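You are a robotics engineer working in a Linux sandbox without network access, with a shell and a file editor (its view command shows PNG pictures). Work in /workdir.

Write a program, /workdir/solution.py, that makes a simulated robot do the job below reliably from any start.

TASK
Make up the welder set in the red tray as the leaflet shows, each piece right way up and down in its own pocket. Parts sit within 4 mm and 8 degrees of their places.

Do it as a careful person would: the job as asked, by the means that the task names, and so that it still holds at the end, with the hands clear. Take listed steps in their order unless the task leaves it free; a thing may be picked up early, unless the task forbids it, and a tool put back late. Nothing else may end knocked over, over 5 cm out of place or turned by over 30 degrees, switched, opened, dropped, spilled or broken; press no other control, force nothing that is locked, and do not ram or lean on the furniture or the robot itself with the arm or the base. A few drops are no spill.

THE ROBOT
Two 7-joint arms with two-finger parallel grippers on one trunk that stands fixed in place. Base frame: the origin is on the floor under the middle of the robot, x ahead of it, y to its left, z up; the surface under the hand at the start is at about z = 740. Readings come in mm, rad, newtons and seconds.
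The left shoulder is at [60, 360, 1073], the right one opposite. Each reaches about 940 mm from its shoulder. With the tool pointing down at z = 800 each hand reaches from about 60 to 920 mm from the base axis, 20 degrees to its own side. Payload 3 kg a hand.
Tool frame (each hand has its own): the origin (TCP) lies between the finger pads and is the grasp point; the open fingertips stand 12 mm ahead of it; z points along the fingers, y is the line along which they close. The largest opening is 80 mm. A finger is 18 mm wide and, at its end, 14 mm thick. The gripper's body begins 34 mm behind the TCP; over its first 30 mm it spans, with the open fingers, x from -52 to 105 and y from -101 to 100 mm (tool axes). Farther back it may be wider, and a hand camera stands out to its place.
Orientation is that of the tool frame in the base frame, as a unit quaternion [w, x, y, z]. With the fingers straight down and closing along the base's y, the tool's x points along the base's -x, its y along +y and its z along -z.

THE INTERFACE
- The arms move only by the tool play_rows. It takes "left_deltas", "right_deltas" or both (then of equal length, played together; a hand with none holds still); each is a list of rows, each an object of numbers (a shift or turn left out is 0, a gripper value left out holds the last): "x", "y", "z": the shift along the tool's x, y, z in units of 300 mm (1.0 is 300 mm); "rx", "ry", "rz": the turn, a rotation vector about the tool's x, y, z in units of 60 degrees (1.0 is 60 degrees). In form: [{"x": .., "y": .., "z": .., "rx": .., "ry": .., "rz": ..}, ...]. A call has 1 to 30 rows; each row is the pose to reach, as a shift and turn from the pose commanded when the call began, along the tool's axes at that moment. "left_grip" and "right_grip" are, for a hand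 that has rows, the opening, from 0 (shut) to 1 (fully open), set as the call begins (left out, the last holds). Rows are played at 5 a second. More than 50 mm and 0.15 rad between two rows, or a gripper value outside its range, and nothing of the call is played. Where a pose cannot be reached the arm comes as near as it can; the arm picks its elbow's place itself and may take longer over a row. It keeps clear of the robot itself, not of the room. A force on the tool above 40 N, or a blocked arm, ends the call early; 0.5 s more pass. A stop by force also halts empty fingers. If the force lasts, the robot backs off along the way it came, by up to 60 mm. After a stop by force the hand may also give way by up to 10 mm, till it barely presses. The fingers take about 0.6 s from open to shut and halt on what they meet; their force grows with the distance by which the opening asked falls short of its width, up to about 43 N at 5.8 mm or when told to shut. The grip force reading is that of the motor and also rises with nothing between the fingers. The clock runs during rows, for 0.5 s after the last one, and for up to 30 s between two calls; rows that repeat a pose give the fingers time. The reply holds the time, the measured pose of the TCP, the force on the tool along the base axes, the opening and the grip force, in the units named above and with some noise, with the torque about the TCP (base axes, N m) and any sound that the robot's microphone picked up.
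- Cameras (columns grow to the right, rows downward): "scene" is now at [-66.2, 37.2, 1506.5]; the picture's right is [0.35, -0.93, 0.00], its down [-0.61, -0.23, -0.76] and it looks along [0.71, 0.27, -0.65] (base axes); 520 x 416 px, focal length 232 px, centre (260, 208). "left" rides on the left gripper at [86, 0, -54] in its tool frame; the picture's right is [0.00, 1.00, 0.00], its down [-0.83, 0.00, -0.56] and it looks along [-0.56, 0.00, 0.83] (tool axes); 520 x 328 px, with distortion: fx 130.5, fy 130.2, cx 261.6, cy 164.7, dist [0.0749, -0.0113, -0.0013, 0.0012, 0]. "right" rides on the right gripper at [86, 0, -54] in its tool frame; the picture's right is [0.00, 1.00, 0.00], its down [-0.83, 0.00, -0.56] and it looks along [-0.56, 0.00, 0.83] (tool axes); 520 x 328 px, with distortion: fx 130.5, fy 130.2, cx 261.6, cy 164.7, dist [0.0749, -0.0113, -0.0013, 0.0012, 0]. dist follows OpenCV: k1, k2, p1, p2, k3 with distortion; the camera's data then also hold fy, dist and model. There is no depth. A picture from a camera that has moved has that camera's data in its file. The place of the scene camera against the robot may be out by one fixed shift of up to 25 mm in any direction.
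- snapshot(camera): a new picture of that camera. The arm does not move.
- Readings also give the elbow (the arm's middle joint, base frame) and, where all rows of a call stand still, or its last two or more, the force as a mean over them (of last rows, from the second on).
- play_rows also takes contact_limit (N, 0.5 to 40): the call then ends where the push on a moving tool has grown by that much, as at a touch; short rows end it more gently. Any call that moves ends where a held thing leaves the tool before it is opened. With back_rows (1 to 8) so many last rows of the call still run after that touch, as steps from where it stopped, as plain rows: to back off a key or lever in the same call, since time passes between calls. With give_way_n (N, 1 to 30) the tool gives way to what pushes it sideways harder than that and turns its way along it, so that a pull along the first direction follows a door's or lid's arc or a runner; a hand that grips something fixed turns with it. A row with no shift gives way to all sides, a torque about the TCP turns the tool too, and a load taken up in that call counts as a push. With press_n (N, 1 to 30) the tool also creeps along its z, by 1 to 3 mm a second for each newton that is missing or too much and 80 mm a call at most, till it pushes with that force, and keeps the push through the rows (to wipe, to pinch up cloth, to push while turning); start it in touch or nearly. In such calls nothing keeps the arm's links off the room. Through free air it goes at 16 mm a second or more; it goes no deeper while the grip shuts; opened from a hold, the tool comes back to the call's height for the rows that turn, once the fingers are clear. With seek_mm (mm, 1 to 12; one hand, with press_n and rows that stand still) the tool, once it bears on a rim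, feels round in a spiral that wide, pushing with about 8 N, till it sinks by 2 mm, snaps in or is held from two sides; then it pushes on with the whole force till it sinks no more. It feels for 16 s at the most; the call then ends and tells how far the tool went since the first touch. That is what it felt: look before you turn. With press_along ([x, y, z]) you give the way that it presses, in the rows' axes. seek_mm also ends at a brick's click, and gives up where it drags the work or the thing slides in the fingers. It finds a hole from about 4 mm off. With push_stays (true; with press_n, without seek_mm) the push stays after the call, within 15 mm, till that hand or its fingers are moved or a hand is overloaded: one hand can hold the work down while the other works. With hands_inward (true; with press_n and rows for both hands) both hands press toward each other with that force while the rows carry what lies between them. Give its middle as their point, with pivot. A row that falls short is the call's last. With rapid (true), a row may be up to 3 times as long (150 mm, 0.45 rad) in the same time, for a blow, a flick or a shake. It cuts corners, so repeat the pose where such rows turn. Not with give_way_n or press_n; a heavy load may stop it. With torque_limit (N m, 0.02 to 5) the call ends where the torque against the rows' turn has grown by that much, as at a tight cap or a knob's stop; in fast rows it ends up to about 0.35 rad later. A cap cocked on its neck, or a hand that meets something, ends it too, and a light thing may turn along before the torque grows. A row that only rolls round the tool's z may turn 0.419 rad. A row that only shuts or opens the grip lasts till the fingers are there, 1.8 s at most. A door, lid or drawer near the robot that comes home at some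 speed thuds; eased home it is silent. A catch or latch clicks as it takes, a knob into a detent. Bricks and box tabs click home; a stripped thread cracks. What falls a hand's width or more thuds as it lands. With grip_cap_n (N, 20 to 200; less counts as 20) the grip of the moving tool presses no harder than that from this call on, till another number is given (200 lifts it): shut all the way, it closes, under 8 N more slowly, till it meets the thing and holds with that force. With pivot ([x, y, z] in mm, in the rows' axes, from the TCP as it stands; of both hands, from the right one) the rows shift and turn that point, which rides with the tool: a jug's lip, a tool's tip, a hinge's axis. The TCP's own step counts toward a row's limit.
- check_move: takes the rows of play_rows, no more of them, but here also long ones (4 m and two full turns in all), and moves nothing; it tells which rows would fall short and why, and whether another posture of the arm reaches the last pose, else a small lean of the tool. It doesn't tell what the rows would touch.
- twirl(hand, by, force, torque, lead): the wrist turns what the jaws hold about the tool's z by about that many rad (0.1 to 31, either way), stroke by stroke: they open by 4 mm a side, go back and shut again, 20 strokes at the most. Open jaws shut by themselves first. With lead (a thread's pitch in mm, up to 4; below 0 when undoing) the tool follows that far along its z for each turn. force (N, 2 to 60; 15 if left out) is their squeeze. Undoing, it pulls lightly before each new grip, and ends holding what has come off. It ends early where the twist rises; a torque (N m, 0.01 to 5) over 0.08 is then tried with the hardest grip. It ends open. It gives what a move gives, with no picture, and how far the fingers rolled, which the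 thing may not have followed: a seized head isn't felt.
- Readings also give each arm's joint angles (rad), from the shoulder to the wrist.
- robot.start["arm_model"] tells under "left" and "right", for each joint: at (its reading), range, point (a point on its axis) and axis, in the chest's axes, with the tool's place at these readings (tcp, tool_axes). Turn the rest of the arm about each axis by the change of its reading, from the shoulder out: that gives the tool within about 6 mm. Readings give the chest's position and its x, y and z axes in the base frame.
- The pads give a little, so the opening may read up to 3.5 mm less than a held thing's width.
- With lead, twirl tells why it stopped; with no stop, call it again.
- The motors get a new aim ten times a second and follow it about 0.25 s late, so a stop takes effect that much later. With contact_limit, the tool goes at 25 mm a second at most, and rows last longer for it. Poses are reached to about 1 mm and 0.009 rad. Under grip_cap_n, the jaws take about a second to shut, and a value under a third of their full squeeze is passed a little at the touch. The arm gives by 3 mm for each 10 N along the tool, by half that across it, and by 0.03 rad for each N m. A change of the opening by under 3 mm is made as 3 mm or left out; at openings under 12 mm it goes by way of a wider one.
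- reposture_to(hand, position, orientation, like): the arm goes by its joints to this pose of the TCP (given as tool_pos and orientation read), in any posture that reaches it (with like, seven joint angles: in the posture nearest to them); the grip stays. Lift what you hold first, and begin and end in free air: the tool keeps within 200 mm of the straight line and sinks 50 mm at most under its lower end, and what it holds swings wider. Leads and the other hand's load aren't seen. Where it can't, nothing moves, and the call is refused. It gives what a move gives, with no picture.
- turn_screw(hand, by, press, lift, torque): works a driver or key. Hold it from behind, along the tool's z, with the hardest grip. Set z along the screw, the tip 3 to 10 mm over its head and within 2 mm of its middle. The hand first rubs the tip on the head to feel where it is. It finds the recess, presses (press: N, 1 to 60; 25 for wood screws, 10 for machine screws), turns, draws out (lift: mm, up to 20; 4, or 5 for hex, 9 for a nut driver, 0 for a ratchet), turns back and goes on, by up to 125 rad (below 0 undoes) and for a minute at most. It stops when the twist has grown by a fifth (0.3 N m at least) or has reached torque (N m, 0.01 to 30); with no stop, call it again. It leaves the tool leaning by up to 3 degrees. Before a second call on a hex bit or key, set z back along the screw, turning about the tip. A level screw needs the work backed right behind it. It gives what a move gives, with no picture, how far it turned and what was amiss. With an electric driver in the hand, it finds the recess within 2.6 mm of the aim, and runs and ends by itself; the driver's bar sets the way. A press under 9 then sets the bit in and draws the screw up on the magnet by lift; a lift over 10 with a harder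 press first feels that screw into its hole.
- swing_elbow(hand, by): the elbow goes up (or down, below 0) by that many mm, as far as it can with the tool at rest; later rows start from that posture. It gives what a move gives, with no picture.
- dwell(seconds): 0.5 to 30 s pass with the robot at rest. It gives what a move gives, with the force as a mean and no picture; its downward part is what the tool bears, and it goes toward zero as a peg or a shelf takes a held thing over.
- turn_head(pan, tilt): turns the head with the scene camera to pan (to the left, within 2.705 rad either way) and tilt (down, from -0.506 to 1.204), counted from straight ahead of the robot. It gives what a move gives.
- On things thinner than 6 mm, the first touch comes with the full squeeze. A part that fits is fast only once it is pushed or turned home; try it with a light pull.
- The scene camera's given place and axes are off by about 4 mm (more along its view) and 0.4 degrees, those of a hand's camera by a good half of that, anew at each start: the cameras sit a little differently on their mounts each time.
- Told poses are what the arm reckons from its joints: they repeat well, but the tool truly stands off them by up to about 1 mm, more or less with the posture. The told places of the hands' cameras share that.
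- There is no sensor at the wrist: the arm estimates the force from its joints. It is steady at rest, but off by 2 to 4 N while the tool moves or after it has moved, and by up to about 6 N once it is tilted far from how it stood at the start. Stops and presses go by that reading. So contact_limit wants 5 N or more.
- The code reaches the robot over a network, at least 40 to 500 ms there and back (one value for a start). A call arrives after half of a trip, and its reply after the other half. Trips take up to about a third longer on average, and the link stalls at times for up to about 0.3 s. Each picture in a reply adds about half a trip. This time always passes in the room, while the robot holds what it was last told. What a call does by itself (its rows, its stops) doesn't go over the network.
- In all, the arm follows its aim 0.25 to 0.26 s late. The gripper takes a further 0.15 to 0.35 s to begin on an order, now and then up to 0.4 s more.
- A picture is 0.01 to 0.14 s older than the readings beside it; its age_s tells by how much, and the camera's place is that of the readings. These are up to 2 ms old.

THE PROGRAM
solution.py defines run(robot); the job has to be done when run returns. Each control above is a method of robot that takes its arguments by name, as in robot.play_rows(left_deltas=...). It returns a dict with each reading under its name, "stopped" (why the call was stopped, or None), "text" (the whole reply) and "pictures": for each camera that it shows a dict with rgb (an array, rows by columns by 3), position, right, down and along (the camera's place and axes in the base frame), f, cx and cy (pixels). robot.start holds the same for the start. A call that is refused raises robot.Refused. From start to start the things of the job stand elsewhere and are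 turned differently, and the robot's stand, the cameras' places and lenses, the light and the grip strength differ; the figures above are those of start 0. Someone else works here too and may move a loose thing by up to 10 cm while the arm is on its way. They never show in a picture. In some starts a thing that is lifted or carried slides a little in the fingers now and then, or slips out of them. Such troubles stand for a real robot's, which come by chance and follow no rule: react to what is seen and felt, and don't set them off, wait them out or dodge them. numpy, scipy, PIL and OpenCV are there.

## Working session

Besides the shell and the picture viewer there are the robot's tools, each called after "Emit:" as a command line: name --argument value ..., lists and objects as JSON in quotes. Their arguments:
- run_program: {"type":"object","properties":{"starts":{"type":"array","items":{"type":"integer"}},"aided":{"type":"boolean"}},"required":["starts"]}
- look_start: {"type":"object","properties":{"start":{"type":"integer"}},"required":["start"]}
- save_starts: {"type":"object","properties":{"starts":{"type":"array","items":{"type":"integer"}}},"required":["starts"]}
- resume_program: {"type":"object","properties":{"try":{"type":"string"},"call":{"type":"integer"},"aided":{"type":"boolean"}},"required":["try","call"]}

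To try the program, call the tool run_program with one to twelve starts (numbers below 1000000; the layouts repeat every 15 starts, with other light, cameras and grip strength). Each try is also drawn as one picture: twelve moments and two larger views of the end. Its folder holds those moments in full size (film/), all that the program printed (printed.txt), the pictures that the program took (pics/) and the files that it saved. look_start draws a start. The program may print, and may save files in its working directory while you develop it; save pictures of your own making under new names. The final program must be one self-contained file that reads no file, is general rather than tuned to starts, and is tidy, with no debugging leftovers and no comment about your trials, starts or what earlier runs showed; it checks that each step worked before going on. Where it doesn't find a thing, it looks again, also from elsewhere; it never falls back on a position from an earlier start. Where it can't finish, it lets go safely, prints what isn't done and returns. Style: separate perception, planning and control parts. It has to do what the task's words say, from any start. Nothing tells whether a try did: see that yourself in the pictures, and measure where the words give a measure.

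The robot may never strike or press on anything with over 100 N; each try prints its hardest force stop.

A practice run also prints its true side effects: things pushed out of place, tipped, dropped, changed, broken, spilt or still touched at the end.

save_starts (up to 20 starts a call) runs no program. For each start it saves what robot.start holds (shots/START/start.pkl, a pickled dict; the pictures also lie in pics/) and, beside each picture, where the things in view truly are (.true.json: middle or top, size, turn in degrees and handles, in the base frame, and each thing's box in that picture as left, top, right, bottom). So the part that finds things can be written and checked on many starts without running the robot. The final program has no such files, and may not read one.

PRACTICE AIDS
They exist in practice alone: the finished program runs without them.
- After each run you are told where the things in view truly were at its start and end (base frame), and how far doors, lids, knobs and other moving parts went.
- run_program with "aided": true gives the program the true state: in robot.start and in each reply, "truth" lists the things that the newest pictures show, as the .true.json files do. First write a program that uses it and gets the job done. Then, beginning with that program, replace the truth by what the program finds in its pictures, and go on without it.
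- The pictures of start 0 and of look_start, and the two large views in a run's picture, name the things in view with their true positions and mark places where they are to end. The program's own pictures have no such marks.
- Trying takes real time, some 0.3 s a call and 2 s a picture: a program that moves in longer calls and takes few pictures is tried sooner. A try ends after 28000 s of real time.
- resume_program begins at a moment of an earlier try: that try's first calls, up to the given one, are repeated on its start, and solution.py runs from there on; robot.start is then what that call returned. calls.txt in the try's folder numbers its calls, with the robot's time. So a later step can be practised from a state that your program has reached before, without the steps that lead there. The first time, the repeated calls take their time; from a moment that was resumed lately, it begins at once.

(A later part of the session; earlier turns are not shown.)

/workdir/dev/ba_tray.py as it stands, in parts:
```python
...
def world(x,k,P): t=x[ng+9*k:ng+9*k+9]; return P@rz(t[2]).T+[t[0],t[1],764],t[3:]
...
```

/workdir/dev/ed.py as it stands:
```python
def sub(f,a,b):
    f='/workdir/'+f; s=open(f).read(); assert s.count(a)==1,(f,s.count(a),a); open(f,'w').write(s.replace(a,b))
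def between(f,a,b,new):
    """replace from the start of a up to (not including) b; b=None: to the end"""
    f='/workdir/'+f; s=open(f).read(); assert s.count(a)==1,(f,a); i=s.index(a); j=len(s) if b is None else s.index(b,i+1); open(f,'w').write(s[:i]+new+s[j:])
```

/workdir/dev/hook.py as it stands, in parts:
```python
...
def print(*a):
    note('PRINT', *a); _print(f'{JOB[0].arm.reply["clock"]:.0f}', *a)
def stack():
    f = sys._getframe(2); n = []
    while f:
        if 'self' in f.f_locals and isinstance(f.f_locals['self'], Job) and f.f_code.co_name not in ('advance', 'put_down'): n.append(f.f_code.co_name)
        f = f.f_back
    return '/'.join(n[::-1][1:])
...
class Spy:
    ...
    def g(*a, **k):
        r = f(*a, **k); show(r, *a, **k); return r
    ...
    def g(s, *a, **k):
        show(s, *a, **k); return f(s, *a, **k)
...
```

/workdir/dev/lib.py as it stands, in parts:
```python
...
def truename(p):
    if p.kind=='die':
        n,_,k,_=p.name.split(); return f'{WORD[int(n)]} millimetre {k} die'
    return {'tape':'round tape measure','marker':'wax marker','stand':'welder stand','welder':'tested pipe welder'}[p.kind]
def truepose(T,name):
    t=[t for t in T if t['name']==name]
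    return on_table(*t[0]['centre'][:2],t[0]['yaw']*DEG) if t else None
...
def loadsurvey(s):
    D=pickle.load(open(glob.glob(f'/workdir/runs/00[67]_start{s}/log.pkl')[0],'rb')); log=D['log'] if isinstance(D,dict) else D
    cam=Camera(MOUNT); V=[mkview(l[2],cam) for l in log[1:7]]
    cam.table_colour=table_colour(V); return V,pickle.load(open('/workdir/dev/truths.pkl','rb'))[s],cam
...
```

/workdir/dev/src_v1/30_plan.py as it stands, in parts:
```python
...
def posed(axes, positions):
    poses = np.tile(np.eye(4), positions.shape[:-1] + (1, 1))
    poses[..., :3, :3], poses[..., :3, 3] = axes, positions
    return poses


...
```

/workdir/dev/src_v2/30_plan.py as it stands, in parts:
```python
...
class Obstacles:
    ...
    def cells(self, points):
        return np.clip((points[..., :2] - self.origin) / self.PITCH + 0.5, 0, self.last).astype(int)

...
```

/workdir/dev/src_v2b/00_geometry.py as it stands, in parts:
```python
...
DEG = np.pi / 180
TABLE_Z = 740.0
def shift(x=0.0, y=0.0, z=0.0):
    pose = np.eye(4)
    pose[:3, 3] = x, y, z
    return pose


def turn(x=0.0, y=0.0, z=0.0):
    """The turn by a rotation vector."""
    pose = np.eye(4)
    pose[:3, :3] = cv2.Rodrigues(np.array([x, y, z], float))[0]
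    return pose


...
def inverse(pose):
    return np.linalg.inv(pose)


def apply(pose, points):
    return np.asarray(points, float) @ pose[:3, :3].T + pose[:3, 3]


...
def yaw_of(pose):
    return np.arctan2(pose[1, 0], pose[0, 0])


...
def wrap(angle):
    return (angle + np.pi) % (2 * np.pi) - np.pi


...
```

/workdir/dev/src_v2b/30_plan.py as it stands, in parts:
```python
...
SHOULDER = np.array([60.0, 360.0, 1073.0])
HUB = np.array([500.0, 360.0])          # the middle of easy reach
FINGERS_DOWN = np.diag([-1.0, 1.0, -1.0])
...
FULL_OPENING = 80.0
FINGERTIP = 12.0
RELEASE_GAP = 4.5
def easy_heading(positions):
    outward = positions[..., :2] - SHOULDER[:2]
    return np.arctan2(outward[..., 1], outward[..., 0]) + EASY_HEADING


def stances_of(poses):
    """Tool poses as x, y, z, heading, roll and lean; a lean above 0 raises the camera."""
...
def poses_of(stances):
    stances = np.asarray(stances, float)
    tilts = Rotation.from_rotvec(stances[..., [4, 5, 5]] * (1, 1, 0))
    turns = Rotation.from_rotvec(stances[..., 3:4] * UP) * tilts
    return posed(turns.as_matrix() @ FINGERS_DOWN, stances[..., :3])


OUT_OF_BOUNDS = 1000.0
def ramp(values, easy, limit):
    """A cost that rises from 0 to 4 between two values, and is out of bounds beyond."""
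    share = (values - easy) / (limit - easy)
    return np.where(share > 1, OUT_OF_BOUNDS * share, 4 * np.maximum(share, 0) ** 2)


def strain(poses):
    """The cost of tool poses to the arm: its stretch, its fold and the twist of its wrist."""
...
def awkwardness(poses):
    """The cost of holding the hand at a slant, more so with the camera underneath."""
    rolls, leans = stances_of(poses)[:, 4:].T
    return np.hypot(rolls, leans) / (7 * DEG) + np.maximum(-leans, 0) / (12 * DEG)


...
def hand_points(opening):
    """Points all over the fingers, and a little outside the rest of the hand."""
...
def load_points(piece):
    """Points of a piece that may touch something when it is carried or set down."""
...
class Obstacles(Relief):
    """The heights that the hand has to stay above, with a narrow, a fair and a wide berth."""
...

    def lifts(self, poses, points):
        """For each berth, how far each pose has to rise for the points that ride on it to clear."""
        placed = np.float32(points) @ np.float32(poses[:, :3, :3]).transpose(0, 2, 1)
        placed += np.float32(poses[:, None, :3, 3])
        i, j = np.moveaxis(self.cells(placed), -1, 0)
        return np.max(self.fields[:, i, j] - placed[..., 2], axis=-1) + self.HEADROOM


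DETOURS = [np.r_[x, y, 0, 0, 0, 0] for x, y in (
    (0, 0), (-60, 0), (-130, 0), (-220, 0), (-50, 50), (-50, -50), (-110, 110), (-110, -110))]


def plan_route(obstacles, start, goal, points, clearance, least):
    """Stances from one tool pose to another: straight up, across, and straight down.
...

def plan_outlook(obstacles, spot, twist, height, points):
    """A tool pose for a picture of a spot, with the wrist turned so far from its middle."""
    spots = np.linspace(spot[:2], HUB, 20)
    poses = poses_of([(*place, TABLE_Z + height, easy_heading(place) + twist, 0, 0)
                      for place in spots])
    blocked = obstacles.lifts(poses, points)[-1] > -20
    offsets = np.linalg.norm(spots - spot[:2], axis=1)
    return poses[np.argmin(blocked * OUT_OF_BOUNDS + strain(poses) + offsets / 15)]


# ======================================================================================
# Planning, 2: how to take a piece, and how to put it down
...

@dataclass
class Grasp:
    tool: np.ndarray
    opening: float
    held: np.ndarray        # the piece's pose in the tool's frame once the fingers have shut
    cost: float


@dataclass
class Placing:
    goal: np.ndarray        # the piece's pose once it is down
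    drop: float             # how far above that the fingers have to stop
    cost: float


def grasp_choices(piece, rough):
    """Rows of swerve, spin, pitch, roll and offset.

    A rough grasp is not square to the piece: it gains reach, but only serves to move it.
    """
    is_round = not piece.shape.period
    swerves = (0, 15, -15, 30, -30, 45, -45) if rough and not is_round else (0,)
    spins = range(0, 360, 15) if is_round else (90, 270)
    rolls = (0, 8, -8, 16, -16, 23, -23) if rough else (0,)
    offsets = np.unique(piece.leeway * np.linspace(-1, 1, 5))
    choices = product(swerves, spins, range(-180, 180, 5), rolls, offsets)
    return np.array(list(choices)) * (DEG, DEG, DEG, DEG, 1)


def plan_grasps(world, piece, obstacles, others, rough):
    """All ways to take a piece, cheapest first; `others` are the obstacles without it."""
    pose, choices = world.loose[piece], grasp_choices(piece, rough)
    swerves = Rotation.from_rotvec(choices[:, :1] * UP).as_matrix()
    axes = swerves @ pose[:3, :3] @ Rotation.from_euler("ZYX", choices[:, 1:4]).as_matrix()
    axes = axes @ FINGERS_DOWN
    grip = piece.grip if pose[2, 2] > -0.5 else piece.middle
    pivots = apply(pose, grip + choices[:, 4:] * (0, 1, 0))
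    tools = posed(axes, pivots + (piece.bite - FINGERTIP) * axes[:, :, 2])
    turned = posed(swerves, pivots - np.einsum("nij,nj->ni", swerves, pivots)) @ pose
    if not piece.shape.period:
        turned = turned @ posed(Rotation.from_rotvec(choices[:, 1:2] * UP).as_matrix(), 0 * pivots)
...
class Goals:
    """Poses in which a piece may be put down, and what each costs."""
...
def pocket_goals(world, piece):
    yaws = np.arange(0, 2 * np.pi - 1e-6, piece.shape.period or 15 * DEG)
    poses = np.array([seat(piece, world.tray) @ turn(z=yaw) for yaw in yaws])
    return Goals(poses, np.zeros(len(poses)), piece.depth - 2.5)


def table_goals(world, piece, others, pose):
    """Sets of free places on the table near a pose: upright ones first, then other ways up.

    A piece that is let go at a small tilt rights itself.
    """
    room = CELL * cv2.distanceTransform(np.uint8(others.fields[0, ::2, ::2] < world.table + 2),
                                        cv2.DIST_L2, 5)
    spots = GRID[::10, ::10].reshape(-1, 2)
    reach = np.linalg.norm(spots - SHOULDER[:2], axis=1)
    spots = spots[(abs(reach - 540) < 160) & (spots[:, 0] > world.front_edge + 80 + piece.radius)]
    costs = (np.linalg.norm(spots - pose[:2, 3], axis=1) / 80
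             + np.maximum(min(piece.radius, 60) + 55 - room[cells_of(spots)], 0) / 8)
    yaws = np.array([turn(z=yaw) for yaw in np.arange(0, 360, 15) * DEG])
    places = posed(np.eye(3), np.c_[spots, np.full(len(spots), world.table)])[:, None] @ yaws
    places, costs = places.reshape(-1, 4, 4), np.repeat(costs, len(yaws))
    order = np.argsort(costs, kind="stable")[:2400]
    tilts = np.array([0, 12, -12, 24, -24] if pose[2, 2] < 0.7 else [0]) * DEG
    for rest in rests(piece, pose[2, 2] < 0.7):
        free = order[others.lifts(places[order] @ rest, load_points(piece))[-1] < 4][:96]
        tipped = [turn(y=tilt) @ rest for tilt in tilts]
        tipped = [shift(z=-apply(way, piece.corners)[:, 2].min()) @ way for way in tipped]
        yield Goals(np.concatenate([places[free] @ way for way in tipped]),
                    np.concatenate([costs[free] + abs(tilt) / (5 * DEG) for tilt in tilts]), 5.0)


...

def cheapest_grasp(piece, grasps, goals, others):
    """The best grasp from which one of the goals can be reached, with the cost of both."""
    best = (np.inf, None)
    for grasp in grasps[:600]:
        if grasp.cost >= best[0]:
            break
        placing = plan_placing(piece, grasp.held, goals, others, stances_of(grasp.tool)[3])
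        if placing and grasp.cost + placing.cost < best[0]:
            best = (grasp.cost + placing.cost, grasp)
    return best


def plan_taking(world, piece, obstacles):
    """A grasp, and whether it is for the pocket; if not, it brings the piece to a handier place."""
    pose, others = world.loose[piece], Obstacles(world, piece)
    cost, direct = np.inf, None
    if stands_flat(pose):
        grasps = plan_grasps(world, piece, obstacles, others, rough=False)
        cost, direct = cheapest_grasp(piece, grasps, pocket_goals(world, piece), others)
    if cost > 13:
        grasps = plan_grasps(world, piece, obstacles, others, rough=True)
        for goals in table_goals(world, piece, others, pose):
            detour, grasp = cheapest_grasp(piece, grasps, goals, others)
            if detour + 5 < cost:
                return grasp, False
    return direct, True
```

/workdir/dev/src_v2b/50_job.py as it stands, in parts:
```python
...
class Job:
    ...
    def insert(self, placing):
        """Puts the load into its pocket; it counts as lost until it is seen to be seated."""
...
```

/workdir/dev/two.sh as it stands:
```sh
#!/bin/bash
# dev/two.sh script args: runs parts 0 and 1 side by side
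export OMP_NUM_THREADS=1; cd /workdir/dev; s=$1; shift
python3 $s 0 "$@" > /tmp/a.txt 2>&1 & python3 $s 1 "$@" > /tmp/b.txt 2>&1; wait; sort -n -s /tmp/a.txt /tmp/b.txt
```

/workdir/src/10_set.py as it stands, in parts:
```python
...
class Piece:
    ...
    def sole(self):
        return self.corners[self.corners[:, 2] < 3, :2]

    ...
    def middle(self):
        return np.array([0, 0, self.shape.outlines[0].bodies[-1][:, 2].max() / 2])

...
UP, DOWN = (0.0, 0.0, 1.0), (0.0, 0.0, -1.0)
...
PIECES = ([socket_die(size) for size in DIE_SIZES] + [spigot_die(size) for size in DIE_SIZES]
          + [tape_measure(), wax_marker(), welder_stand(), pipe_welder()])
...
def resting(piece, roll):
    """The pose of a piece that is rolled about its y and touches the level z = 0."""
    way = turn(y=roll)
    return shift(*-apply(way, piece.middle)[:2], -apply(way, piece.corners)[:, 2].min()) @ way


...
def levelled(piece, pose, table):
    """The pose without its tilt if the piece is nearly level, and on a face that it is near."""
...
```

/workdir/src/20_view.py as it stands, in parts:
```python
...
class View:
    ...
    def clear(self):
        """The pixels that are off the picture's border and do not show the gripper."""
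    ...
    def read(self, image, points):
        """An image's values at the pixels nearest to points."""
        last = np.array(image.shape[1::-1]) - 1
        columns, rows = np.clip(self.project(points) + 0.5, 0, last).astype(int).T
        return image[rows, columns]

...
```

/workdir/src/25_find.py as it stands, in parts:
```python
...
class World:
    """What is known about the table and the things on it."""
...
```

```bash
cd /workdir; cat dev/collect.py dev/cases.py dev/t_stray.py dev/lib.py dev/ed.py; cat dev/tr.sh dev/story.sh; ls runs; df -h /workdir | tail -1; du -sh runs
```

```text
# ---- development only: drops every piece once and photographs where it lands
ROUNDS, ATTEMPTS, SEARCH_SPOTS = 1, 5, SEARCH_SPOTS[:0]
RNG, DROPPED = [], set()
_insert = Job.insert
def gather(s, p):
    arm = s.arm
    s.look_around(s.world.lost[p])
    t = TRUTH.get(truename(p))
    note('TRUE', p.name, t['centre'], t['yaw'], t['tilt'])
    if t['tilt'] > 2 or p.kind == 'marker':
        extra(s, t['centre'], max(110, t['centre'][2] - TABLE_Z + 70))
def extra(s, c, height):
    obstacles = Obstacles(s.world)
    side = 1 if stances_of(s.arm.aim)[3] > easy_heading(s.arm.aim[:3, 3]) else -1
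    for twist in np.array([130, 65, 0, -65, -130]) * DEG * side:
        h = easy_heading(np.array(c)) + twist
        spot = np.array(c[:2]) - 40 * np.array([np.cos(h), np.sin(h)])
        s.go(plan_outlook(obstacles, spot, twist, height, s.riders()), obstacles); s.arm.look()
Job.gather, Job.extra = gather, extra
def insert(s, placing):
    if not RNG: RNG.append(np.random.default_rng(int(abs(s.arm.robot.start['left_tool_pos'][0] * 1000 + s.arm.robot.start['right_tool_pos'][1] * 10))))
    rng, p, arm, w = RNG[0], s.load.piece, s.arm, s.world
    if p in DROPPED: return _insert(s, placing)
    DROPPED.add(p)
    tool = placing.goal @ inverse(s.load.held)
    if rng.random() < 0.25 and p.kind != 'welder':
        here = arm.aim
        arm.rise(75)
        st = stances_of(arm.aim); st[2] += 0
        if np.linalg.norm(st[:2] - SHOULDER[:2]) < 700:
            st[5] = 48 * DEG
            if p.kind == 'stand': st[4:] = 35 * DEG, 0
            arm.glide(st); note('INJECT tilted', p.name)
            wide, arm.hold = arm.hold + 14, None
            arm.grip(wide)
            w.lose(p, (arm.pose @ s.load.held)[:3, 3]); s.load = None
            s.gather(p); raise Setback('INJECTED drop')
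    if rng.random() < 0.55:
        other = PIECES[rng.integers(0, 11)] if rng.random() < 0.6 else p
        a = rng.uniform(0, 2 * np.pi); r = min(other.radius, 25) + rng.uniform(-9, 3)
        target = seat(other, w.tray)[:2, 3] + r * np.array([np.cos(a), np.sin(a)])
    else:
        target = apply(w.tray, [rng.uniform(-175, 175), rng.uniform(-135, 30), 0])[:2]
    if p.kind == 'welder': target = placing.goal[:2, 3] + (rng.uniform(-60, 0), rng.uniform(-20, 150))
    back = np.r_[arm.aim[:2, 3] - target, 0]; back /= np.linalg.norm(back)
    goal = shift(*(target - placing.goal[:2, 3] + 18 * back[:2])) @ tool
    s.carry(goal)
    note('INJECT', p.name, 'height', round(float((arm.aim @ s.load.held)[2, 3] - w.table)))
    wide, arm.hold = arm.hold + 14, None
    arm.play([shift(*-back * k * 8) @ arm.aim for k in (1, 2, 3)], wide)
    w.lose(p, (arm.pose @ s.load.held)[:3, 3]); s.load = None
    s.gather(p); raise Setback('INJECTED drop')
Job.insert = insert
_print = lambda *a: None
"""cases(): one per injected drop: world, 3 first views, 5 close views, truth"""
from lib import *
def cases(pattern='016'):
    for d in sorted(glob.glob(f'/workdir/runs/{pattern}_start*')):
        D=pickle.load(open(d+'/log.pkl','rb')); L=D['log']; cam=camera_of(D); n=0
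        while n<len(L):
            if L[n]['tag']=='put_in/look_around':
                m=n+3
                while m<len(L) and L[m]['tag']=='put_in': m+=1
                p=PIECES[L[n]['piece']]; T={t['name']:t for l in L[n:m] for t in l['truth']}
                if truename(p) in T: yield dict(name=f"{d.split('start')[1]}:{n}",piece=p,world=lambda l=L[n],D=D:world_of(l,D),first=[view_of(l,cam) for l in L[n:n+3]],close=[view_of(l,cam) for l in L[n+3:m]],true=T[truename(p)],T=T,log=L[n])
                n=m
            else: n+=1
from cases import *
import lib
k=-1; part=int(sys.argv[1]); mode=sys.argv[2]; only=set(map(int,sys.argv[3:])); exec(os.environ.get('X',''),lib.__dict__)
for c in cases():
    if not c['close'] and mode!='flat' or c['close'] and mode=='flat': continue
    k+=1
    if k%2!=part or (only and k not in only): continue
    w,p,t=c['world'](),c['piece'],c['true']; views={'3':c['first'],'flat':c['first'],'8':c['first']+c['close'],'c':c['close'][::2],'6':c['first']+c['close'][::2],'5':c['close']}[mode]; t0=time.time()
    f=find_stray(w,views,p,w.lost[p]); cen=(p.corners.min(0)+p.corners.max(0))/2
    if not f: print(k,p.name,'NONE'); continue
    e=np.linalg.norm(apply(f.pose,cen)-t['centre']); ok=e<4 and (p.kind=='marker' or abs(tilt_of(f.pose)/DEG-t['tilt'])<7)
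    print(f'{k:2d} {"ok " if ok else "BAD"} {p.name[:12]:12s} t{t["tilt"]:<3} z{t["centre"][2]:.0f} {f.score:.2f}/{f.count} e{e:.0f} t{tilt_of(f.pose)/DEG:.0f} {time.time()-t0:.0f}s',flush=True)
import os,glob,pickle,re,sys,time
exec(''.join(open(f).read() for f in sorted(glob.glob('/workdir/src/*.py'))),globals())
np.set_printoptions(precision=2,suppress=True,linewidth=200)
MOUNT=shift(86.2,0,-54.1); MOUNT[:3,:3]=np.array([[0,1,0],[-.8265,0,-.5629],[-.5629,0,.8265]]).T
def mkview(p,cam,opening=80):
    v=View(p,cam,opening); v.raw=p['rgb']; return v
WORD={20:'twenty',25:'twenty-five',32:'thirty-two',40:'forty'}
def truename(p):
    if p.kind=='die':
        n,_,k,_=p.name.split(); return f'{WORD[int(n)]} millimetre {k} die'
    return {'tape':'round tape measure','marker':'wax marker','stand':'welder stand','welder':'tested pipe welder'}[p.kind]
def truepose(T,name):
    t=[t for t in T if t['name']==name]
    return on_table(*t[0]['centre'][:2],t[0]['yaw']*DEG) if t else None
def draw(v,items,sc=3,covers=(),gamma=1.0,crop=None):
    im=cv2.resize((255*(v.raw[...,::-1]/255.)**gamma).astype(np.uint8),None,fx=sc,fy=sc,interpolation=cv2.INTER_CUBIC)
    for sh,po in items:
        e=measure_edges(v,sh,po,2.0,covers)
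        for q,m,f in zip(v.project(e.points),e.misses,e.found):
            cv2.circle(im,tuple(int(round(a*8)) for a in (q+.5)*sc-.5),8,(255,255,0) if f and abs(m)<.7 else (0,255,255) if f else (255,0,255),-1,cv2.LINE_AA,3)
    if crop is not None:
        c=v.project(np.array([crop[0]],float))[0]; im=cv2.getRectSubPix(im,(crop[1]*sc,crop[2]*sc),tuple(map(float,c*sc)))
    return im[::-1,::-1].copy()
def sheet(ims,nc,path='/workdir/v/m1.png'):
    ims=list(ims)
    while len(ims)%nc: ims.append(ims[0]*0)
    cv2.imwrite(path,np.vstack([np.hstack(ims[i:i+nc]) for i in range(0,len(ims),nc)]))
def runmount(D):
    t=np.median([twist_of(inverse(MOUNT)@inverse(l['tool'])@told_pose(l['pic'])) for l in D['log'] if 'tool' in l],axis=0)
    return MOUNT@step(t)
def unpack(p):
    if isinstance(p['rgb'],bytes): p={**p,'rgb':cv2.imdecode(np.frombuffer(p['rgb'],np.uint8),1)[...,::-1]}
    return p
def world_of(l,D):
    w=World(); w.tray=l['tray']; w.leaflet=D['leaflet']; w.clutter=D['clutter'].copy(); w.front_edge=D['front']; w.seated=[PIECES[i] for i in l['seated']]
    w.loose={PIECES[i]:p for i,p in l['loose'].items()}; w.lost={PIECES[i]:p for i,p in l.get('lost',{}).items()}; return w
def camera_of(D):
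    cam=Camera(D['mount'] if 'mount' in D else runmount(D)); cam.correction=D['corr']; cam.table_colour=D['table']; cam.slack=1.0; return cam
def view_of(l,cam):
    p=unpack(l['pic']); v=View(p,cam,l['opening']); v.log=l; v.raw=p['rgb']; v.tag=l['tag']; v.truth=l.get('truth'); return v
def loadrun(path):
    D=pickle.load(open(f'/workdir/runs/{path}/log.pkl','rb')); cam=Camera(D['mount'] if 'mount' in D else runmount(D)); cam.correction=D['corr']; cam.table_colour=D['table']; cam.slack=1.0
    V=[]
    for l in D['log']:
        V.append(view_of(l,cam))
    return V,list(D['truth'].values()),cam
def ortho(v,pose,z,xs,ys,sc=4,mask=True,gamma=.7):
    X,Y=np.meshgrid(np.arange(xs[0],xs[1],1/sc)+.5/sc,np.arange(ys[1],ys[0],-1/sc)-.5/sc)
    P=apply(pose,np.c_[X.ravel(),Y.ravel(),np.full(X.size,z)])
    px=v.project(P).astype(np.float32).reshape(*X.shape,2)
    im=cv2.remap((255*(v.raw[...,::-1]/255.)**gamma).astype(np.uint8),px[...,0],px[...,1],cv2.INTER_CUBIC)
    if mask: im[~v.sees(P).reshape(X.shape)]=0
    return im
def gridon(im,xs,ys,sc,st=10):
    im=im.copy()
    for x in range(int(np.ceil(xs[0]/st))*st,int(xs[1]),st):
        u=int((x-xs[0])*sc); im[:,u]=im[:,u]*.7+60; 
        if x%(2*st)==0: cv2.putText(im,str(x),(u+1,12),0,.4,(0,255,255),1)
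    for y in range(int(np.ceil(ys[0]/st))*st+st*(ys[0]%st==0),int(ys[1]),st):
        u=int((ys[1]-y)*sc); im[u]=im[u]*.7+60
        if y%(2*st)==0: cv2.putText(im,str(y),(1,u-1),0,.4,(0,255,255),1)
    return im
def loadsurvey(s):
    D=pickle.load(open(glob.glob(f'/workdir/runs/00[67]_start{s}/log.pkl')[0],'rb')); log=D['log'] if isinstance(D,dict) else D
    cam=Camera(MOUNT); V=[mkview(l[2],cam) for l in log[1:7]]
    cam.table_colour=table_colour(V); return V,pickle.load(open('/workdir/dev/truths.pkl','rb'))[s],cam
PAL=np.array([(255,255,255),(110,140,160),(0,0,220),(0,200,0),(255,60,0),(0,230,230),(30,30,30),(120,0,120)],np.uint8)
def sub(f,a,b):
    f='/workdir/'+f; s=open(f).read(); assert s.count(a)==1,(f,s.count(a),a); open(f,'w').write(s.replace(a,b))
def between(f,a,b,new):
    """replace from the start of a up to (not including) b; b=None: to the end"""
    f='/workdir/'+f; s=open(f).read(); assert s.count(a)==1,(f,a); i=s.index(a); j=len(s) if b is None else s.index(b,i+1); open(f,'w').write(s[:i]+new+s[j:])
#!/bin/bash
# dev/tr.sh RUN FROM TO : condensed trace between two clock times
awk -v a=$2 -v b=$3 '$1+0>=a && $1+0<=b' /workdir/runs/$1/trace.txt | sed -e 's/ elb \[[^]]*\]//' -e 's/play_rows/pr/' -e 's/put_in\///' -e 's/array//g' -e 's/  */ /g' -e "s/'left_grip'/g/" -e "s/'contact_limit'/cl/" -e 's/(left hand): the force on the tool changed by as much as was asked/TOUCH/' | cut -c1-${4:-230}
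#!/bin/bash
# dev/story.sh RUN FROM TO: only the decisions and the truth of the current piece
awk -v a=$2 -v b=$3 '$1+0>=a && $1+0<=b' /workdir/runs/$1/trace.txt | grep -E "INJECT|PRINT|PLAN|SEARCH|FOUND|SETDOWN|SLIDE|=====|INSERT|look .*(take|set_down|insert )|TRUE" | sed -e 's/put_in\///' -e 's/array//g' -e 's/  */ /g' -e "s/, 'in tool.*//" -e 's/ millimetre//g' -e 's/\.0\b//g' | cut -c1-${4:-200}
002_start1
003_start0
004_start0
005_start4
006_start1
006_start2
006_start6
007_start0
007_start10
007_start11
007_start12
007_start13
007_start14
007_start3
007_start4
007_start5
007_start7
007_start8
007_start9
008_start13
008_start3
009_start13
010_start13
011_start13
012_start0
012_start3
012_start4
013_start1
013_start10
013_start11
013_start12
013_start13
013_start14
013_start2
013_start5
013_start6
013_start7
013_start8
013_start9
014_start16
014_start19
014_start27
014_start29
015_start15
015_start18
015_start20
015_start28
016_start31
016_start33
016_start35
016_start36
016_start39
016_start43
017_start47
017_start52
017_start54
018_start32
018_start34
018_start37
018_start38
018_start47
/dev/vda        252G  2.6G   79G   4% /
1.2G	runs
```

```bash
cd /workdir; cat > /tmp/e1.py <<'EOF'
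exec(open('/workdir/dev/ed.py').read())
F='src/30_plan.py'
between(F,'    def lifts(self, poses, points):','DETOURS = ','''    def lifts(self, poses, points):
        """For each berth, how far each pose has to rise for the points that ride on it to clear."""
        lifts = []
        for batch in np.array_split(np.float32(poses), len(poses) // 500 + 1):
            placed = np.float32(points) @ batch[:, :3, :3].swapaxes(1, 2) + batch[:, None, :3, 3]
            i, j = np.moveaxis(self.cells(placed), -1, 0)
            lifts.append(np.max(self.fields[:, i, j] - placed[..., 2], axis=-1))
        return np.hstack(lifts) + self.HEADROOM


''')
between(F,'def plan_outlook(','# =====','''def plan_outlook(obstacles, spot, twist, height, points):
    """A tool pose for a picture of a spot, with the wrist turned so far from its middle."""
    stances = np.array([(*place, TABLE_Z + height + extra, easy_heading(place) + twist, 0, 0)
                        for place in np.linspace(spot[:2], HUB, 20) for extra in (0, 25, 50)])
    poses = poses_of(stances)
    blocked = obstacles.lifts(poses, points)[-1] > -20
    offsets = np.linalg.norm(stances[:, :3] - stances[0, :3], axis=1)
    return poses[np.argmin(blocked * OUT_OF_BOUNDS + strain(poses) + offsets / 15)]


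''')
between(F,'@dataclass\nclass Grasp:','@dataclass\nclass Goals:','''@dataclass
class Hold:
    """Two faces of a piece for the pads, which close along the x of a frame between them."""
    frame: np.ndarray       # in the piece's frame
    width: float
    is_round: bool          # if so, the pads may close along any line across the frame's z
    spare: float = 0.0      # how far the faces reach above the frame
    ledge: float = -np.inf  # the height, from the frame, that the fingertips have to stay above


@dataclass
class Grasp:
    tool: np.ndarray
    opening: float          # of the fingers on their way down
    width: float            # of what they shut on
    held: np.ndarray        # the piece's pose in the tool's frame once they have shut
    cost: float


@dataclass
class Placing:
    goal: np.ndarray        # the piece's pose once it is down
    drop: float             # how far above that the fingers have to stop
    cost: float


def shortlist(ranking, count):
    """The first so many of a ranking, and as many spread over the rest."""
    return [*ranking[:count], *ranking[count::len(ranking) // count + 1]]


def holds(piece, pose):
    """The ways to hold a piece as it lies: by its sides, by its upturned foot, or top to sole."""
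    x, y, z = piece.grip
    if pose[2, 2] > 0.9:
        return [Hold(shift(x, y, z), piece.width, piece.is_round, piece.top - z, piece.ledge - z)]
    if pose[2, 2] < -0.7:
        width = 2 * piece.radius if piece.is_round else piece.width
        return [Hold(shift(x, y, 5), width, piece.is_round, 5)]
    upper_side = shift(x + np.sign(pose[2, 0]) * (piece.width / 2 - 6), y, piece.top / 2)
    return [Hold(shift(x, y, z), piece.width, piece.is_round),
            Hold(upper_side @ turn(y=90 * DEG), piece.top, False, 6)]


def grasp_choices(piece, hold, rough):
    """Rows of swerve, spin, pitch, roll and offset.

    A rough grasp is not square to the piece: it gains reach, but only serves to move it.
    """
    swerves = np.arange(-6, 7) * 7.5 if rough and not piece.is_round else (0,)
    spins = range(0, 360, 15) if hold.is_round else (90, 270)
    pitches = np.arange(-180, 180, 2.5 if rough and not hold.is_round else 5)
    rolls = np.arange(-4, 5) * 7.5 if rough else (0,)
    offsets = np.unique(piece.leeway * (np.arange(-3, 4) * 0.45 if rough else np.arange(-2, 3) / 2))
    choices = np.stack(np.meshgrid(swerves, spins, pitches, rolls, offsets), -1).reshape(-1, 5)
    return choices * (DEG, DEG, DEG, DEG, 1)


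def grasp_poses(piece, pose, hold, choices):
    """For each choice the tool's pose, and the piece's once the fingers have squared it."""
    frame = pose @ hold.frame
    swerves = Rotation.from_rotvec(choices[:, :1] * UP).as_matrix()
    axes = swerves @ frame[:3, :3] @ Rotation.from_euler("ZYX", choices[:, 1:4]).as_matrix()
    axes = axes @ FINGERS_DOWN
    pivots = apply(frame, choices[:, 4:] * (0, 1, 0))
    squared = posed(swerves, pivots - np.einsum("nij,nj->ni", swerves, pivots)) @ pose
    if hold.is_round:
        squared = squared @ posed(Rotation.from_rotvec(choices[:, 1:2] * UP).as_matrix(), 0 * pivots)
    return posed(axes, pivots + (piece.bite - FINGERTIP) * axes[:, :, 2]), squared


def grasps_by(hold, world, piece, obstacles, others, rough):
    """The ways to take a piece by one hold; `others` are the obstacles without it."""
    choices = grasp_choices(piece, hold, rough)
    tools, squared = grasp_poses(piece, world.loose[piece], hold, choices)
    upward = tools[:, 2, :3]
    costs = (strain(tools) + awkwardness(tools) + OUT_OF_BOUNDS * (upward[:, 2] > -np.cos(56 * DEG))
             + abs(choices) @ (1 / (8 * DEG), 0, 0, 1 / (3 * DEG), 1 / 10))
    for failed in world.failed_grasps:
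        costs += 4 * ((np.linalg.norm(tools[:, :3, 3] - failed[:3, 3], axis=1) < 15)
                      & (np.einsum("nij,ij->n", tools[:, :3, :3], failed[:3, :3]) > 2.8))
    ranking = np.int_(shortlist(np.argsort(costs)[:np.sum(costs < OUT_OF_BOUNDS)], 3000))
    bites = hold.spare - piece.bite * upward[:, 2] + abs(upward[:, :2]) @ (5.5, -hold.width / 2)
    tips = piece.bite * upward[:, 2] - 9.5 * abs(upward[:, 0])
    least_lifts = np.maximum(hold.ledge - tips, -6 if rough else 0)
    for swerve, (gap, gap_cost) in product(np.unique(choices[:, 0]), ((11, 0), (6.5, 1))):
        opening = round(hold.width / np.cos(swerve) + 19 * np.tan(abs(swerve)) + 2 * gap)
        chosen = ranking[choices[ranking, 0] == swerve]
        if opening > FULL_OPENING + 1 or not len(chosen):
            continue
        opening = min(opening, FULL_OPENING)
        lifts = obstacles.lifts(tools[chosen], hand_points(opening)).clip(least_lifts[chosen])
        totals = (costs[chosen] + gap_cost + obstacles.COSTS + lifts.clip(0) / 4
                  + ramp(bites[chosen] - lifts, min(hold.spare + piece.bite, 14), 3))
        if swerve:
            totals += OUT_OF_BOUNDS * (others.lifts(squared[chosen], load_points(piece)) > 4)
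        for column, (index, berth) in enumerate(zip(chosen, totals.argmin(axis=0))):
            if totals[berth, column] < OUT_OF_BOUNDS:
                tool = shift(z=lifts[berth, column]) @ tools[index]
                yield Grasp(tool, opening, hold.width, inverse(tool) @ squared[index],
                            totals[berth, column])


def plan_grasps(world, piece, obstacles, others, rough):
    """Ways to take a piece, cheapest first."""
    grasps = [grasp for hold in holds(piece, world.loose[piece])
              for grasp in grasps_by(hold, world, piece, obstacles, others, rough)]
    return shortlist(sorted(grasps, key=lambda grasp: grasp.cost), 400)


''')
between(F,'    tilts = np.array([0, 12, -12','def plan_taking','''    tumbled = pose[2, 2] < 0.7
    tilts = np.arange(-3, 4) * 12 * DEG if tumbled else (0,)
    for roll in (0, 90 * DEG, -90 * DEG) if tumbled else (0,):
        lifts = others.lifts(places[order] @ resting(piece, roll), load_points(piece))
        free = order[lifts[-1] < 4][:96]
        yield Goals(np.concatenate([places[free] @ resting(piece, roll + tilt) for tilt in tilts]),
                    np.concatenate([costs[free] + abs(tilt) / (5 * DEG) for tilt in tilts]), 5.0)


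def plan_placing(grasp, goals, others):
    """The cheapest way to put a grasped piece down at one of the goals, or None."""
    tools = goals.poses @ inverse(grasp.held)
    possible = np.flatnonzero(tools[:, 2, 2] < -np.cos(62 * DEG))
    if not len(possible):
        return None
    tools = tools[possible]
    drops = others.lifts(tools, hand_points(round(grasp.width + 2 * RELEASE_GAP)))
    costs = (goals.costs[possible] + strain(tools) + awkwardness(tools) / 2 + others.COSTS
             + abs(stances_of(tools)[:, 3] - stances_of(grasp.tool)[3]) / (150 * DEG)
             + ramp(drops, -1, goals.most_drop))
    berth, index = np.unravel_index(costs.argmin(), costs.shape)
    if costs[berth, index] >= OUT_OF_BOUNDS:
        return None
    return Placing(goals.poses[possible[index]], drops[berth, index], costs[berth, index])


def plan_entry(piece, held, placing):
    """Poses of a piece, counted from its seat, that lead into its pocket.

    A long piece dips one end in first, slides that up to the pocket's end and is then levelled.
    """
    down = shift(z=max(placing.drop, 0))
    if not piece.leeway:
        return [shift(z=piece.depth + 3), down]
    ways = [[shift(0, end * along, piece.depth + height) @ turn(x=-end * 5.5 * DEG)
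             for along, height in ((-2.5, 7.5), (-2.5, -0.5), (2, -0.5))] + [shift(y=2 * end) @ down]
            for end in (1, -1)]
    tools = np.array([placing.goal @ way[1] @ inverse(held) for way in ways])
    return ways[np.argmin(strain(tools) + awkwardness(tools) / 2 - tools[:, 2, 3] / 2)]


def cheapest_grasp(grasps, goals, others):
    """The best grasp from which one of the goals can be reached, with the cost of both."""
    best = (np.inf, None)
    for grasp in grasps:
        if grasp.cost >= best[0]:
            break
        placing = plan_placing(grasp, goals, others)
        if placing and grasp.cost + placing.cost < best[0]:
            best = (grasp.cost + placing.cost, grasp)
    return best


''')
sub(F,'cheapest_grasp(piece, grasps, pocket_goals','cheapest_grasp(grasps, pocket_goals')
sub(F,'cheapest_grasp(piece, grasps, goals, others)','cheapest_grasp(grasps, goals, others)')
EOF
python3 /tmp/e1.py; awk 'length>100 {print FILENAME": "FNR}' src/*.py
cat > dev/t_plan.py <<'EOF'
from lib import *
part=int(sys.argv[1])
for s in list(map(int,sys.argv[2:]))[part::2]:
    V,T,cam=loadsurvey(s); w=World(); w.tray,w.leaflet,w.clutter=pickle.load(open(f'/workdir/dev/world{s}.pkl','rb'))[:3]; w.front_edge=215
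    for p in PIECES: w.loose[p]=shift(z=w.table-740)@truepose(T,truename(p))
    for p in PIECES:
        for k in range(3):
            t0=time.time(); g,fp=plan_taking(w,p,Obstacles(w))
            r=np.linalg.norm(w.loose[p][:2,3]-SHOULDER[:2])
            if g is None: print(s,'  NO PLAN',p.name,round(r)); break
            pose=w.loose.pop(p); ot=Obstacles(w); a=stances_of(g.tool)
            pl=fp and plan_placing(g,pocket_goals(w,p),ot)
            if not pl:
                assert not fp
                pl=next(q for q in (plan_placing(g,G,ot) for G in table_goals(w,p,ot,pose)) if q)
            tool=pl.goal@inverse(g.held); b=stances_of(tool)
            pts=np.vstack([hand_points(round(p.width)),apply(g.held,load_points(p))])
            R=plan_route(ot,g.tool,shift(z=p.depth)@tool,pts,13,w.table+44)
            det=np.linalg.norm(R[1][:2]-R[0][:2]); sw=wrap(yaw_of(g.tool@g.held)-yaw_of(pose))/DEG*(not p.is_round)
            if g.cost+pl.cost>9 or not fp or det>0 or p.kind in os.environ.get('V',''):
                print(s,f'{p.name[:12]:12s} r{r:4.0f} {"dir" if fp else "REL"} {g.cost:4.1f}+{pl.cost:4.1f}',(a[3:]/DEG).round().astype(int),f'sw {sw:.0f} o{g.opening} tip {g.tool[2,3]-12-w.table:.0f} ->',(b[3:]/DEG).round().astype(int),f'drop {pl.drop:.1f} up {R[0][2]-g.tool[2,3]:.0f} det {det:.0f} {time.time()-t0:.0f}s',flush=True)
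            if fp: break
            w.loose[p]=levelled(p,pl.goal,w.table)
        w.loose.pop(p,None); w.seated.append(p)
EOF
time dev/two.sh t_plan.py 0 1 2 3 4 5 6 7 8 9 10 11 12 13 14
```

```text
src/30_plan.py: 226
src/30_plan.py: 334
0 25 mm spigot r 803 dir  4.0+ 1.6 [-155    0   20] sw 0 o47 tip 18 -> [-134    0   20] drop -3.2 up 64 det 60 1s
0 wax marker   r 846 dir 11.2+ 3.4 [  4   0 -15] sw 0 o38 tip 9 -> [  1   0 -15] drop 2.5 up 71 det 0 4s
0 pipe welder  r 750 dir  2.4+ 0.7 [89  0  0] sw 0 o80 tip 30 -> [1 0 0] drop 1.0 up 69 det 130 1s
1 40 mm spigot r 856 dir  7.9+ 3.5 [-159    0   45] sw -0 o62 tip 15 -> [-148    0   45] drop 1.0 up 44 det 0 1s
2 wax marker   r 837 REL  5.9+ 5.7 [-100    0   27] sw -7 o41 tip 6 -> [-90   0  27] drop 0.0 up 54 det 0 5s
4 20 mm socket r 792 dir  1.9+ 1.0 [-150    0   10] sw 0 o54 tip 15 -> [-130    0   10] drop 1.0 up 44 det 60 1s
5 25 mm spigot r 824 dir  4.8+ 1.7 [-154    0   20] sw 0 o47 tip 14 -> [-144    0   20] drop 1.0 up 64 det 60 1s
6 welder stand r 850 REL 16.3+ 5.8 [-94   7  30] sw -30 o79 tip 12 -> [-92   7  30] drop -1.7 up 44 det 0 3s
6 welder stand r 679 dir  0.0+ 4.7 [-90   0   0] sw 0 o62 tip 16 -> [-109    0    0] drop 9.0 up 55 det 60 1s
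7 40 mm socket r 858 REL 25.4+ 5.2 [ 61 -22 -15] sw 0 o74 tip 23 -> [ 27 -22 -15] drop -2.4 up 44 det 0 1s
8 wax marker   r 884 REL 15.0+ 7.9 [-12   0 -25] sw -15 o44 tip 5 -> [-15   0 -25] drop 0.0 up 46 det 0 2s
9 40 mm spigot r 538 dir  0.0+ 0.1 [-139    0    0] sw -0 o62 tip 14 -> [-152    0    0] drop -1.5 up 44 det 60 0s
9 wax marker   r 843 REL  5.3+ 6.1 [-141    0   25] sw 0 o38 tip 5 -> [-105    0   25] drop 0.0 up 54 det 0 5s
10 40 mm socket r 864 dir  6.7+ 3.6 [-187    0   35] sw -0 o74 tip 14 -> [-138    0   35] drop 3.5 up 44 det 0 1s
10 welder stand r 816 REL  4.9+ 3.2 [13  0 -5] sw 0 o62 tip 12 -> [15  0 -5] drop -8.9 up 44 det 0 3s
11 wax marker   r 849 REL  9.7+ 7.4 [-108    0   33] sw -22 o47 tip 6 -> [-105    0   32] drop 0.0 up 54 det 0 6s
12 20 mm socket r 800 dir  2.6+ 1.0 [-154    0   10] sw -0 o54 tip 15 -> [-138    0   10] drop 1.0 up 52 det 60 1s
12 wax marker   r 838 REL 14.0+ 5.4 [-102    0   27] sw -45 o64 tip 6 -> [-105    0   27] drop 0.0 up 54 det 0 3s
12 welder stand r 794 dir  4.8+ 5.6 [-3  0 -5] sw 0 o62 tip 16 -> [-3  0 -5] drop 9.8 up 72 det 0 1s
14 welder stand r 876 REL 12.6+ 6.8 [  8   0 -27] sw 7 o65 tip 17 -> [ 15   0 -27] drop -11.0 up 44 det 0 3s
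14 pipe welder  r 745 dir  3.3+ 0.7 [-93   0   0] sw 0 o80 tip 30 -> [0 0 0] drop 1.0 up 63 det 71 1s
real	1m21.034s
user	2m18.114s
sys	0m1.823s
```

```bash
cd /workdir; cat > /tmp/t.py <<'EOF'
import sys; sys.path.insert(0,'/workdir/dev')
from lib import *
TT=pickle.load(open('/workdir/dev/truths.pkl','rb'))
for s in range(15):
    out=[]
    for p in PIECES:
        q=truepose(TT[s],truename(p)); r=np.linalg.norm(q[:2,3]-SHOULDER[:2])
        if r>815: out.append(f'{p.name[:9]} {q[0,3]:.0f},{q[1,3]:.0f} r{r:.0f} rR{np.linalg.norm(q[:2,3]-(60,-360)):.0f}')
    print(s,out)
EOF
python3 /tmp/t.py; cat dev/events.py | head -30; cd dev; python3 events.py 2>&1 | tail -40
```

```text
0 ['wax marke 785,796 r846 rR1365']
1 ['40 mm spi 879,110 r856 rR944']
2 ['wax marke 675,928 r837 rR1427']
3 []
4 []
5 ['25 mm spi 833,76 r824 rR887']
6 ['welder st 811,759 r850 rR1348']
7 ['40 mm soc 865,62 r858 rR909']
8 ['25 mm spi 853,113 r831 rR923', 'wax marke 866,724 r884 rR1351']
9 ['wax marke 762,827 r843 rR1379']
10 ['40 mm soc 853,18 r864 rR878', 'welder st 799,705 r816 rR1296']
11 ['wax marke 781,809 r849 rR1373']
12 ['wax marke 774,798 r838 rR1360']
13 []
14 ['welder st 827,784 r876 rR1377']
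"""things that moved between looks while not being the held piece; in-hand drift of the held piece"""
from lib import *
for d in sorted(glob.glob('/workdir/runs/%s_start*'%sys.argv[1]),key=lambda s:int(s.split('start')[-1])):
    D=pickle.load(open(d+'/log.pkl','rb')); last={}; base=None; print('==',d.split('/')[-1])
    for n,l in enumerate(D['log']):
        cur=truename(PIECES[l['piece']]) if l['piece'] is not None else None
        for t in l['truth'] or []:
            nm=t['name']
            if 'spacer' in nm: continue
            c=np.array(t['centre'])
            if nm in last:
                pn,p=last[nm]; mv=np.linalg.norm(c-p['centre']); 
                handled=nm==cur and (l['held'] is not None or D['log'][pn]['held'] is not None or D['log'][pn]['tag'].endswith('take') or l['tag'].endswith('take'))
                if mv>3.1 and not handled: print(f"  {l['clock']:.0f} look {pn}->{n} {l['tag']} [cur {cur}] MOVED {nm} {c-p['centre']} yaw {p['yaw']}->{t['yaw']} tilt {t['tilt']}")
            last[nm]=(n,t)
            if nm==cur:
                loc=apply(inverse(l['tool']),c); yaw=wrap(t['yaw']*DEG-stances_of(l['tool'])[3])/DEG
                if l['tag'].endswith('take'): base=(loc,yaw,t['tilt'],stances_of(l['tool'])[5]/DEG)
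                elif l['held'] is not None and base is not None:
                    dd=loc-base[0]
                    if np.abs(dd).max()>1.7 or t['tilt']>2: print(f"  {l['clock']:.0f} look {n} {l['tag']} SLIDE {nm} {dd} dyaw {yaw-base[1]:.0f} tilt {base[2]}->{t['tilt']} lean {base[3]:.0f} open {l['opening']}")
Traceback (most recent call last):
  File "/workdir/dev/events.py", line 3, in <module>
    for d in sorted(glob.glob('/workdir/runs/%s_start*'%sys.argv[1]),key=lambda s:int(s.split('start')[-1])):
                                                        ~~~~~~~~^^^
IndexError: list index out of range
```

```bash
cd /workdir/dev; python3 events.py '01[2348]' 2>&1 | grep MOVED | grep -E "\[ *-?[0-9]{2,}|[ -][0-9]{2,}\. " | cut -c1-190 | head -40
```

```text
(no output)
```

View /workdir/start0/pics/000_scene.png

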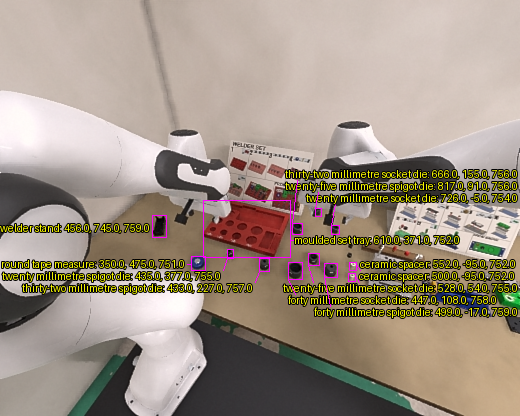

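```bash
cd /workdir/dev; for r in 012 013 014; do python3 events.py $r 2>&1 | grep -E "MOVED|Error" | cut -c1-170 | head -14; done
```

```text
FileNotFoundError: [Errno 2] No such file or directory: '/workdir/runs/012_start3/log.pkl'
FileNotFoundError: [Errno 2] No such file or directory: '/workdir/runs/013_start1/log.pkl'
FileNotFoundError: [Errno 2] No such file or directory: '/workdir/runs/014_start27/log.pkl'
```

```bash
cd /workdir; ls runs/013_start1 runs/018_start38; grep -h -E "moved|Setback|PRINT" runs/01[234]_start*/trace.txt | cut -c1-140 | head -40
```

```text
runs/013_start1:
calls.txt
film.png
printed.txt
solution.py
trace.txt

runs/018_start38:
calls.txt
film
film.png
log.pkl
pics
printed.txt
solution.py
trace.txt
  510.9 PRINT The welder set is made up.
  225.6 PRINT 20 mm spigot die: it slipped out of the fingers.
  309.7 PRINT 25 mm spigot die: it slipped out of the fingers.
  450.4 PRINT wax marker: it does not seem to be down in its pocket.
  582.3 PRINT The welder set is made up.
  100.4 PRINT 20 mm socket die: something has been moved.
  527.9 PRINT The welder set is made up.
  255.2 PRINT 40 mm spigot die: the fingers did not shut on it as they should.
  299.8 PRINT 40 mm spigot die: the fingers did not shut on it as they should.
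  344.3 PRINT 40 mm spigot die: the fingers did not shut on it as they should.
  390.1 PRINT 40 mm spigot die: the fingers did not shut on it as they should.
  437.0 PRINT 40 mm spigot die: the fingers did not shut on it as they should.
  483.3 PRINT 40 mm spigot die: the fingers did not shut on it as they should.
  528.8 PRINT 40 mm spigot die: the fingers did not shut on it as they should.
  574.1 PRINT 40 mm spigot die: the fingers did not shut on it as they should.
  617.9 PRINT 40 mm spigot die: the fingers did not shut on it as they should.
  662.2 PRINT 40 mm spigot die: the fingers did not shut on it as they should.
  737.7 PRINT wax marker: it does not seem to be down in its pocket.
  837.2 PRINT 40 mm spigot die: the fingers did not shut on it as they should.
  882.0 PRINT 40 mm spigot die: the fingers did not shut on it as they should.
  926.1 PRINT 40 mm spigot die: the fingers did not shut on it as they should.
 1000.6 PRINT The welder set is made up.
   90.6 PRINT 20 mm socket die: something has been moved.
  588.6 PRINT The welder set is made up.
  455.4 PRINT wax marker: it does not seem to be down in its pocket.
  565.3 PRINT The welder set is made up.
  313.4 PRINT 25 mm spigot die: it does not go into its pocket.
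  424.3 PRINT tape measure: it slipped out of the fingers.
  541.9 PRINT wax marker: it does not seem to be down in its pocket.
  646.5 PRINT The welder set is made up.
  456.6 PRINT The welder set is made up.
   95.5 PRINT 20 mm socket die: the tray is not where it was.
  220.1 PRINT 20 mm socket die: it is not quite where it was.
  240.7 PRINT 20 mm socket die: it is not quite where it was.
  262.6 PRINT 20 mm socket die: it is not quite where it was.
  344.6 PRINT 20 mm socket die: it is not quite where it was.
  403.6 PRINT 20 mm socket die: the fingers met something on the way down.
  436.1 PRINT 20 mm socket die: the fingers met something on the way down.
  475.9 PRINT 25 mm socket die: the tray is not where it was.
  498.4 PRINT 25 mm socket die: the tray is not where it was.
```

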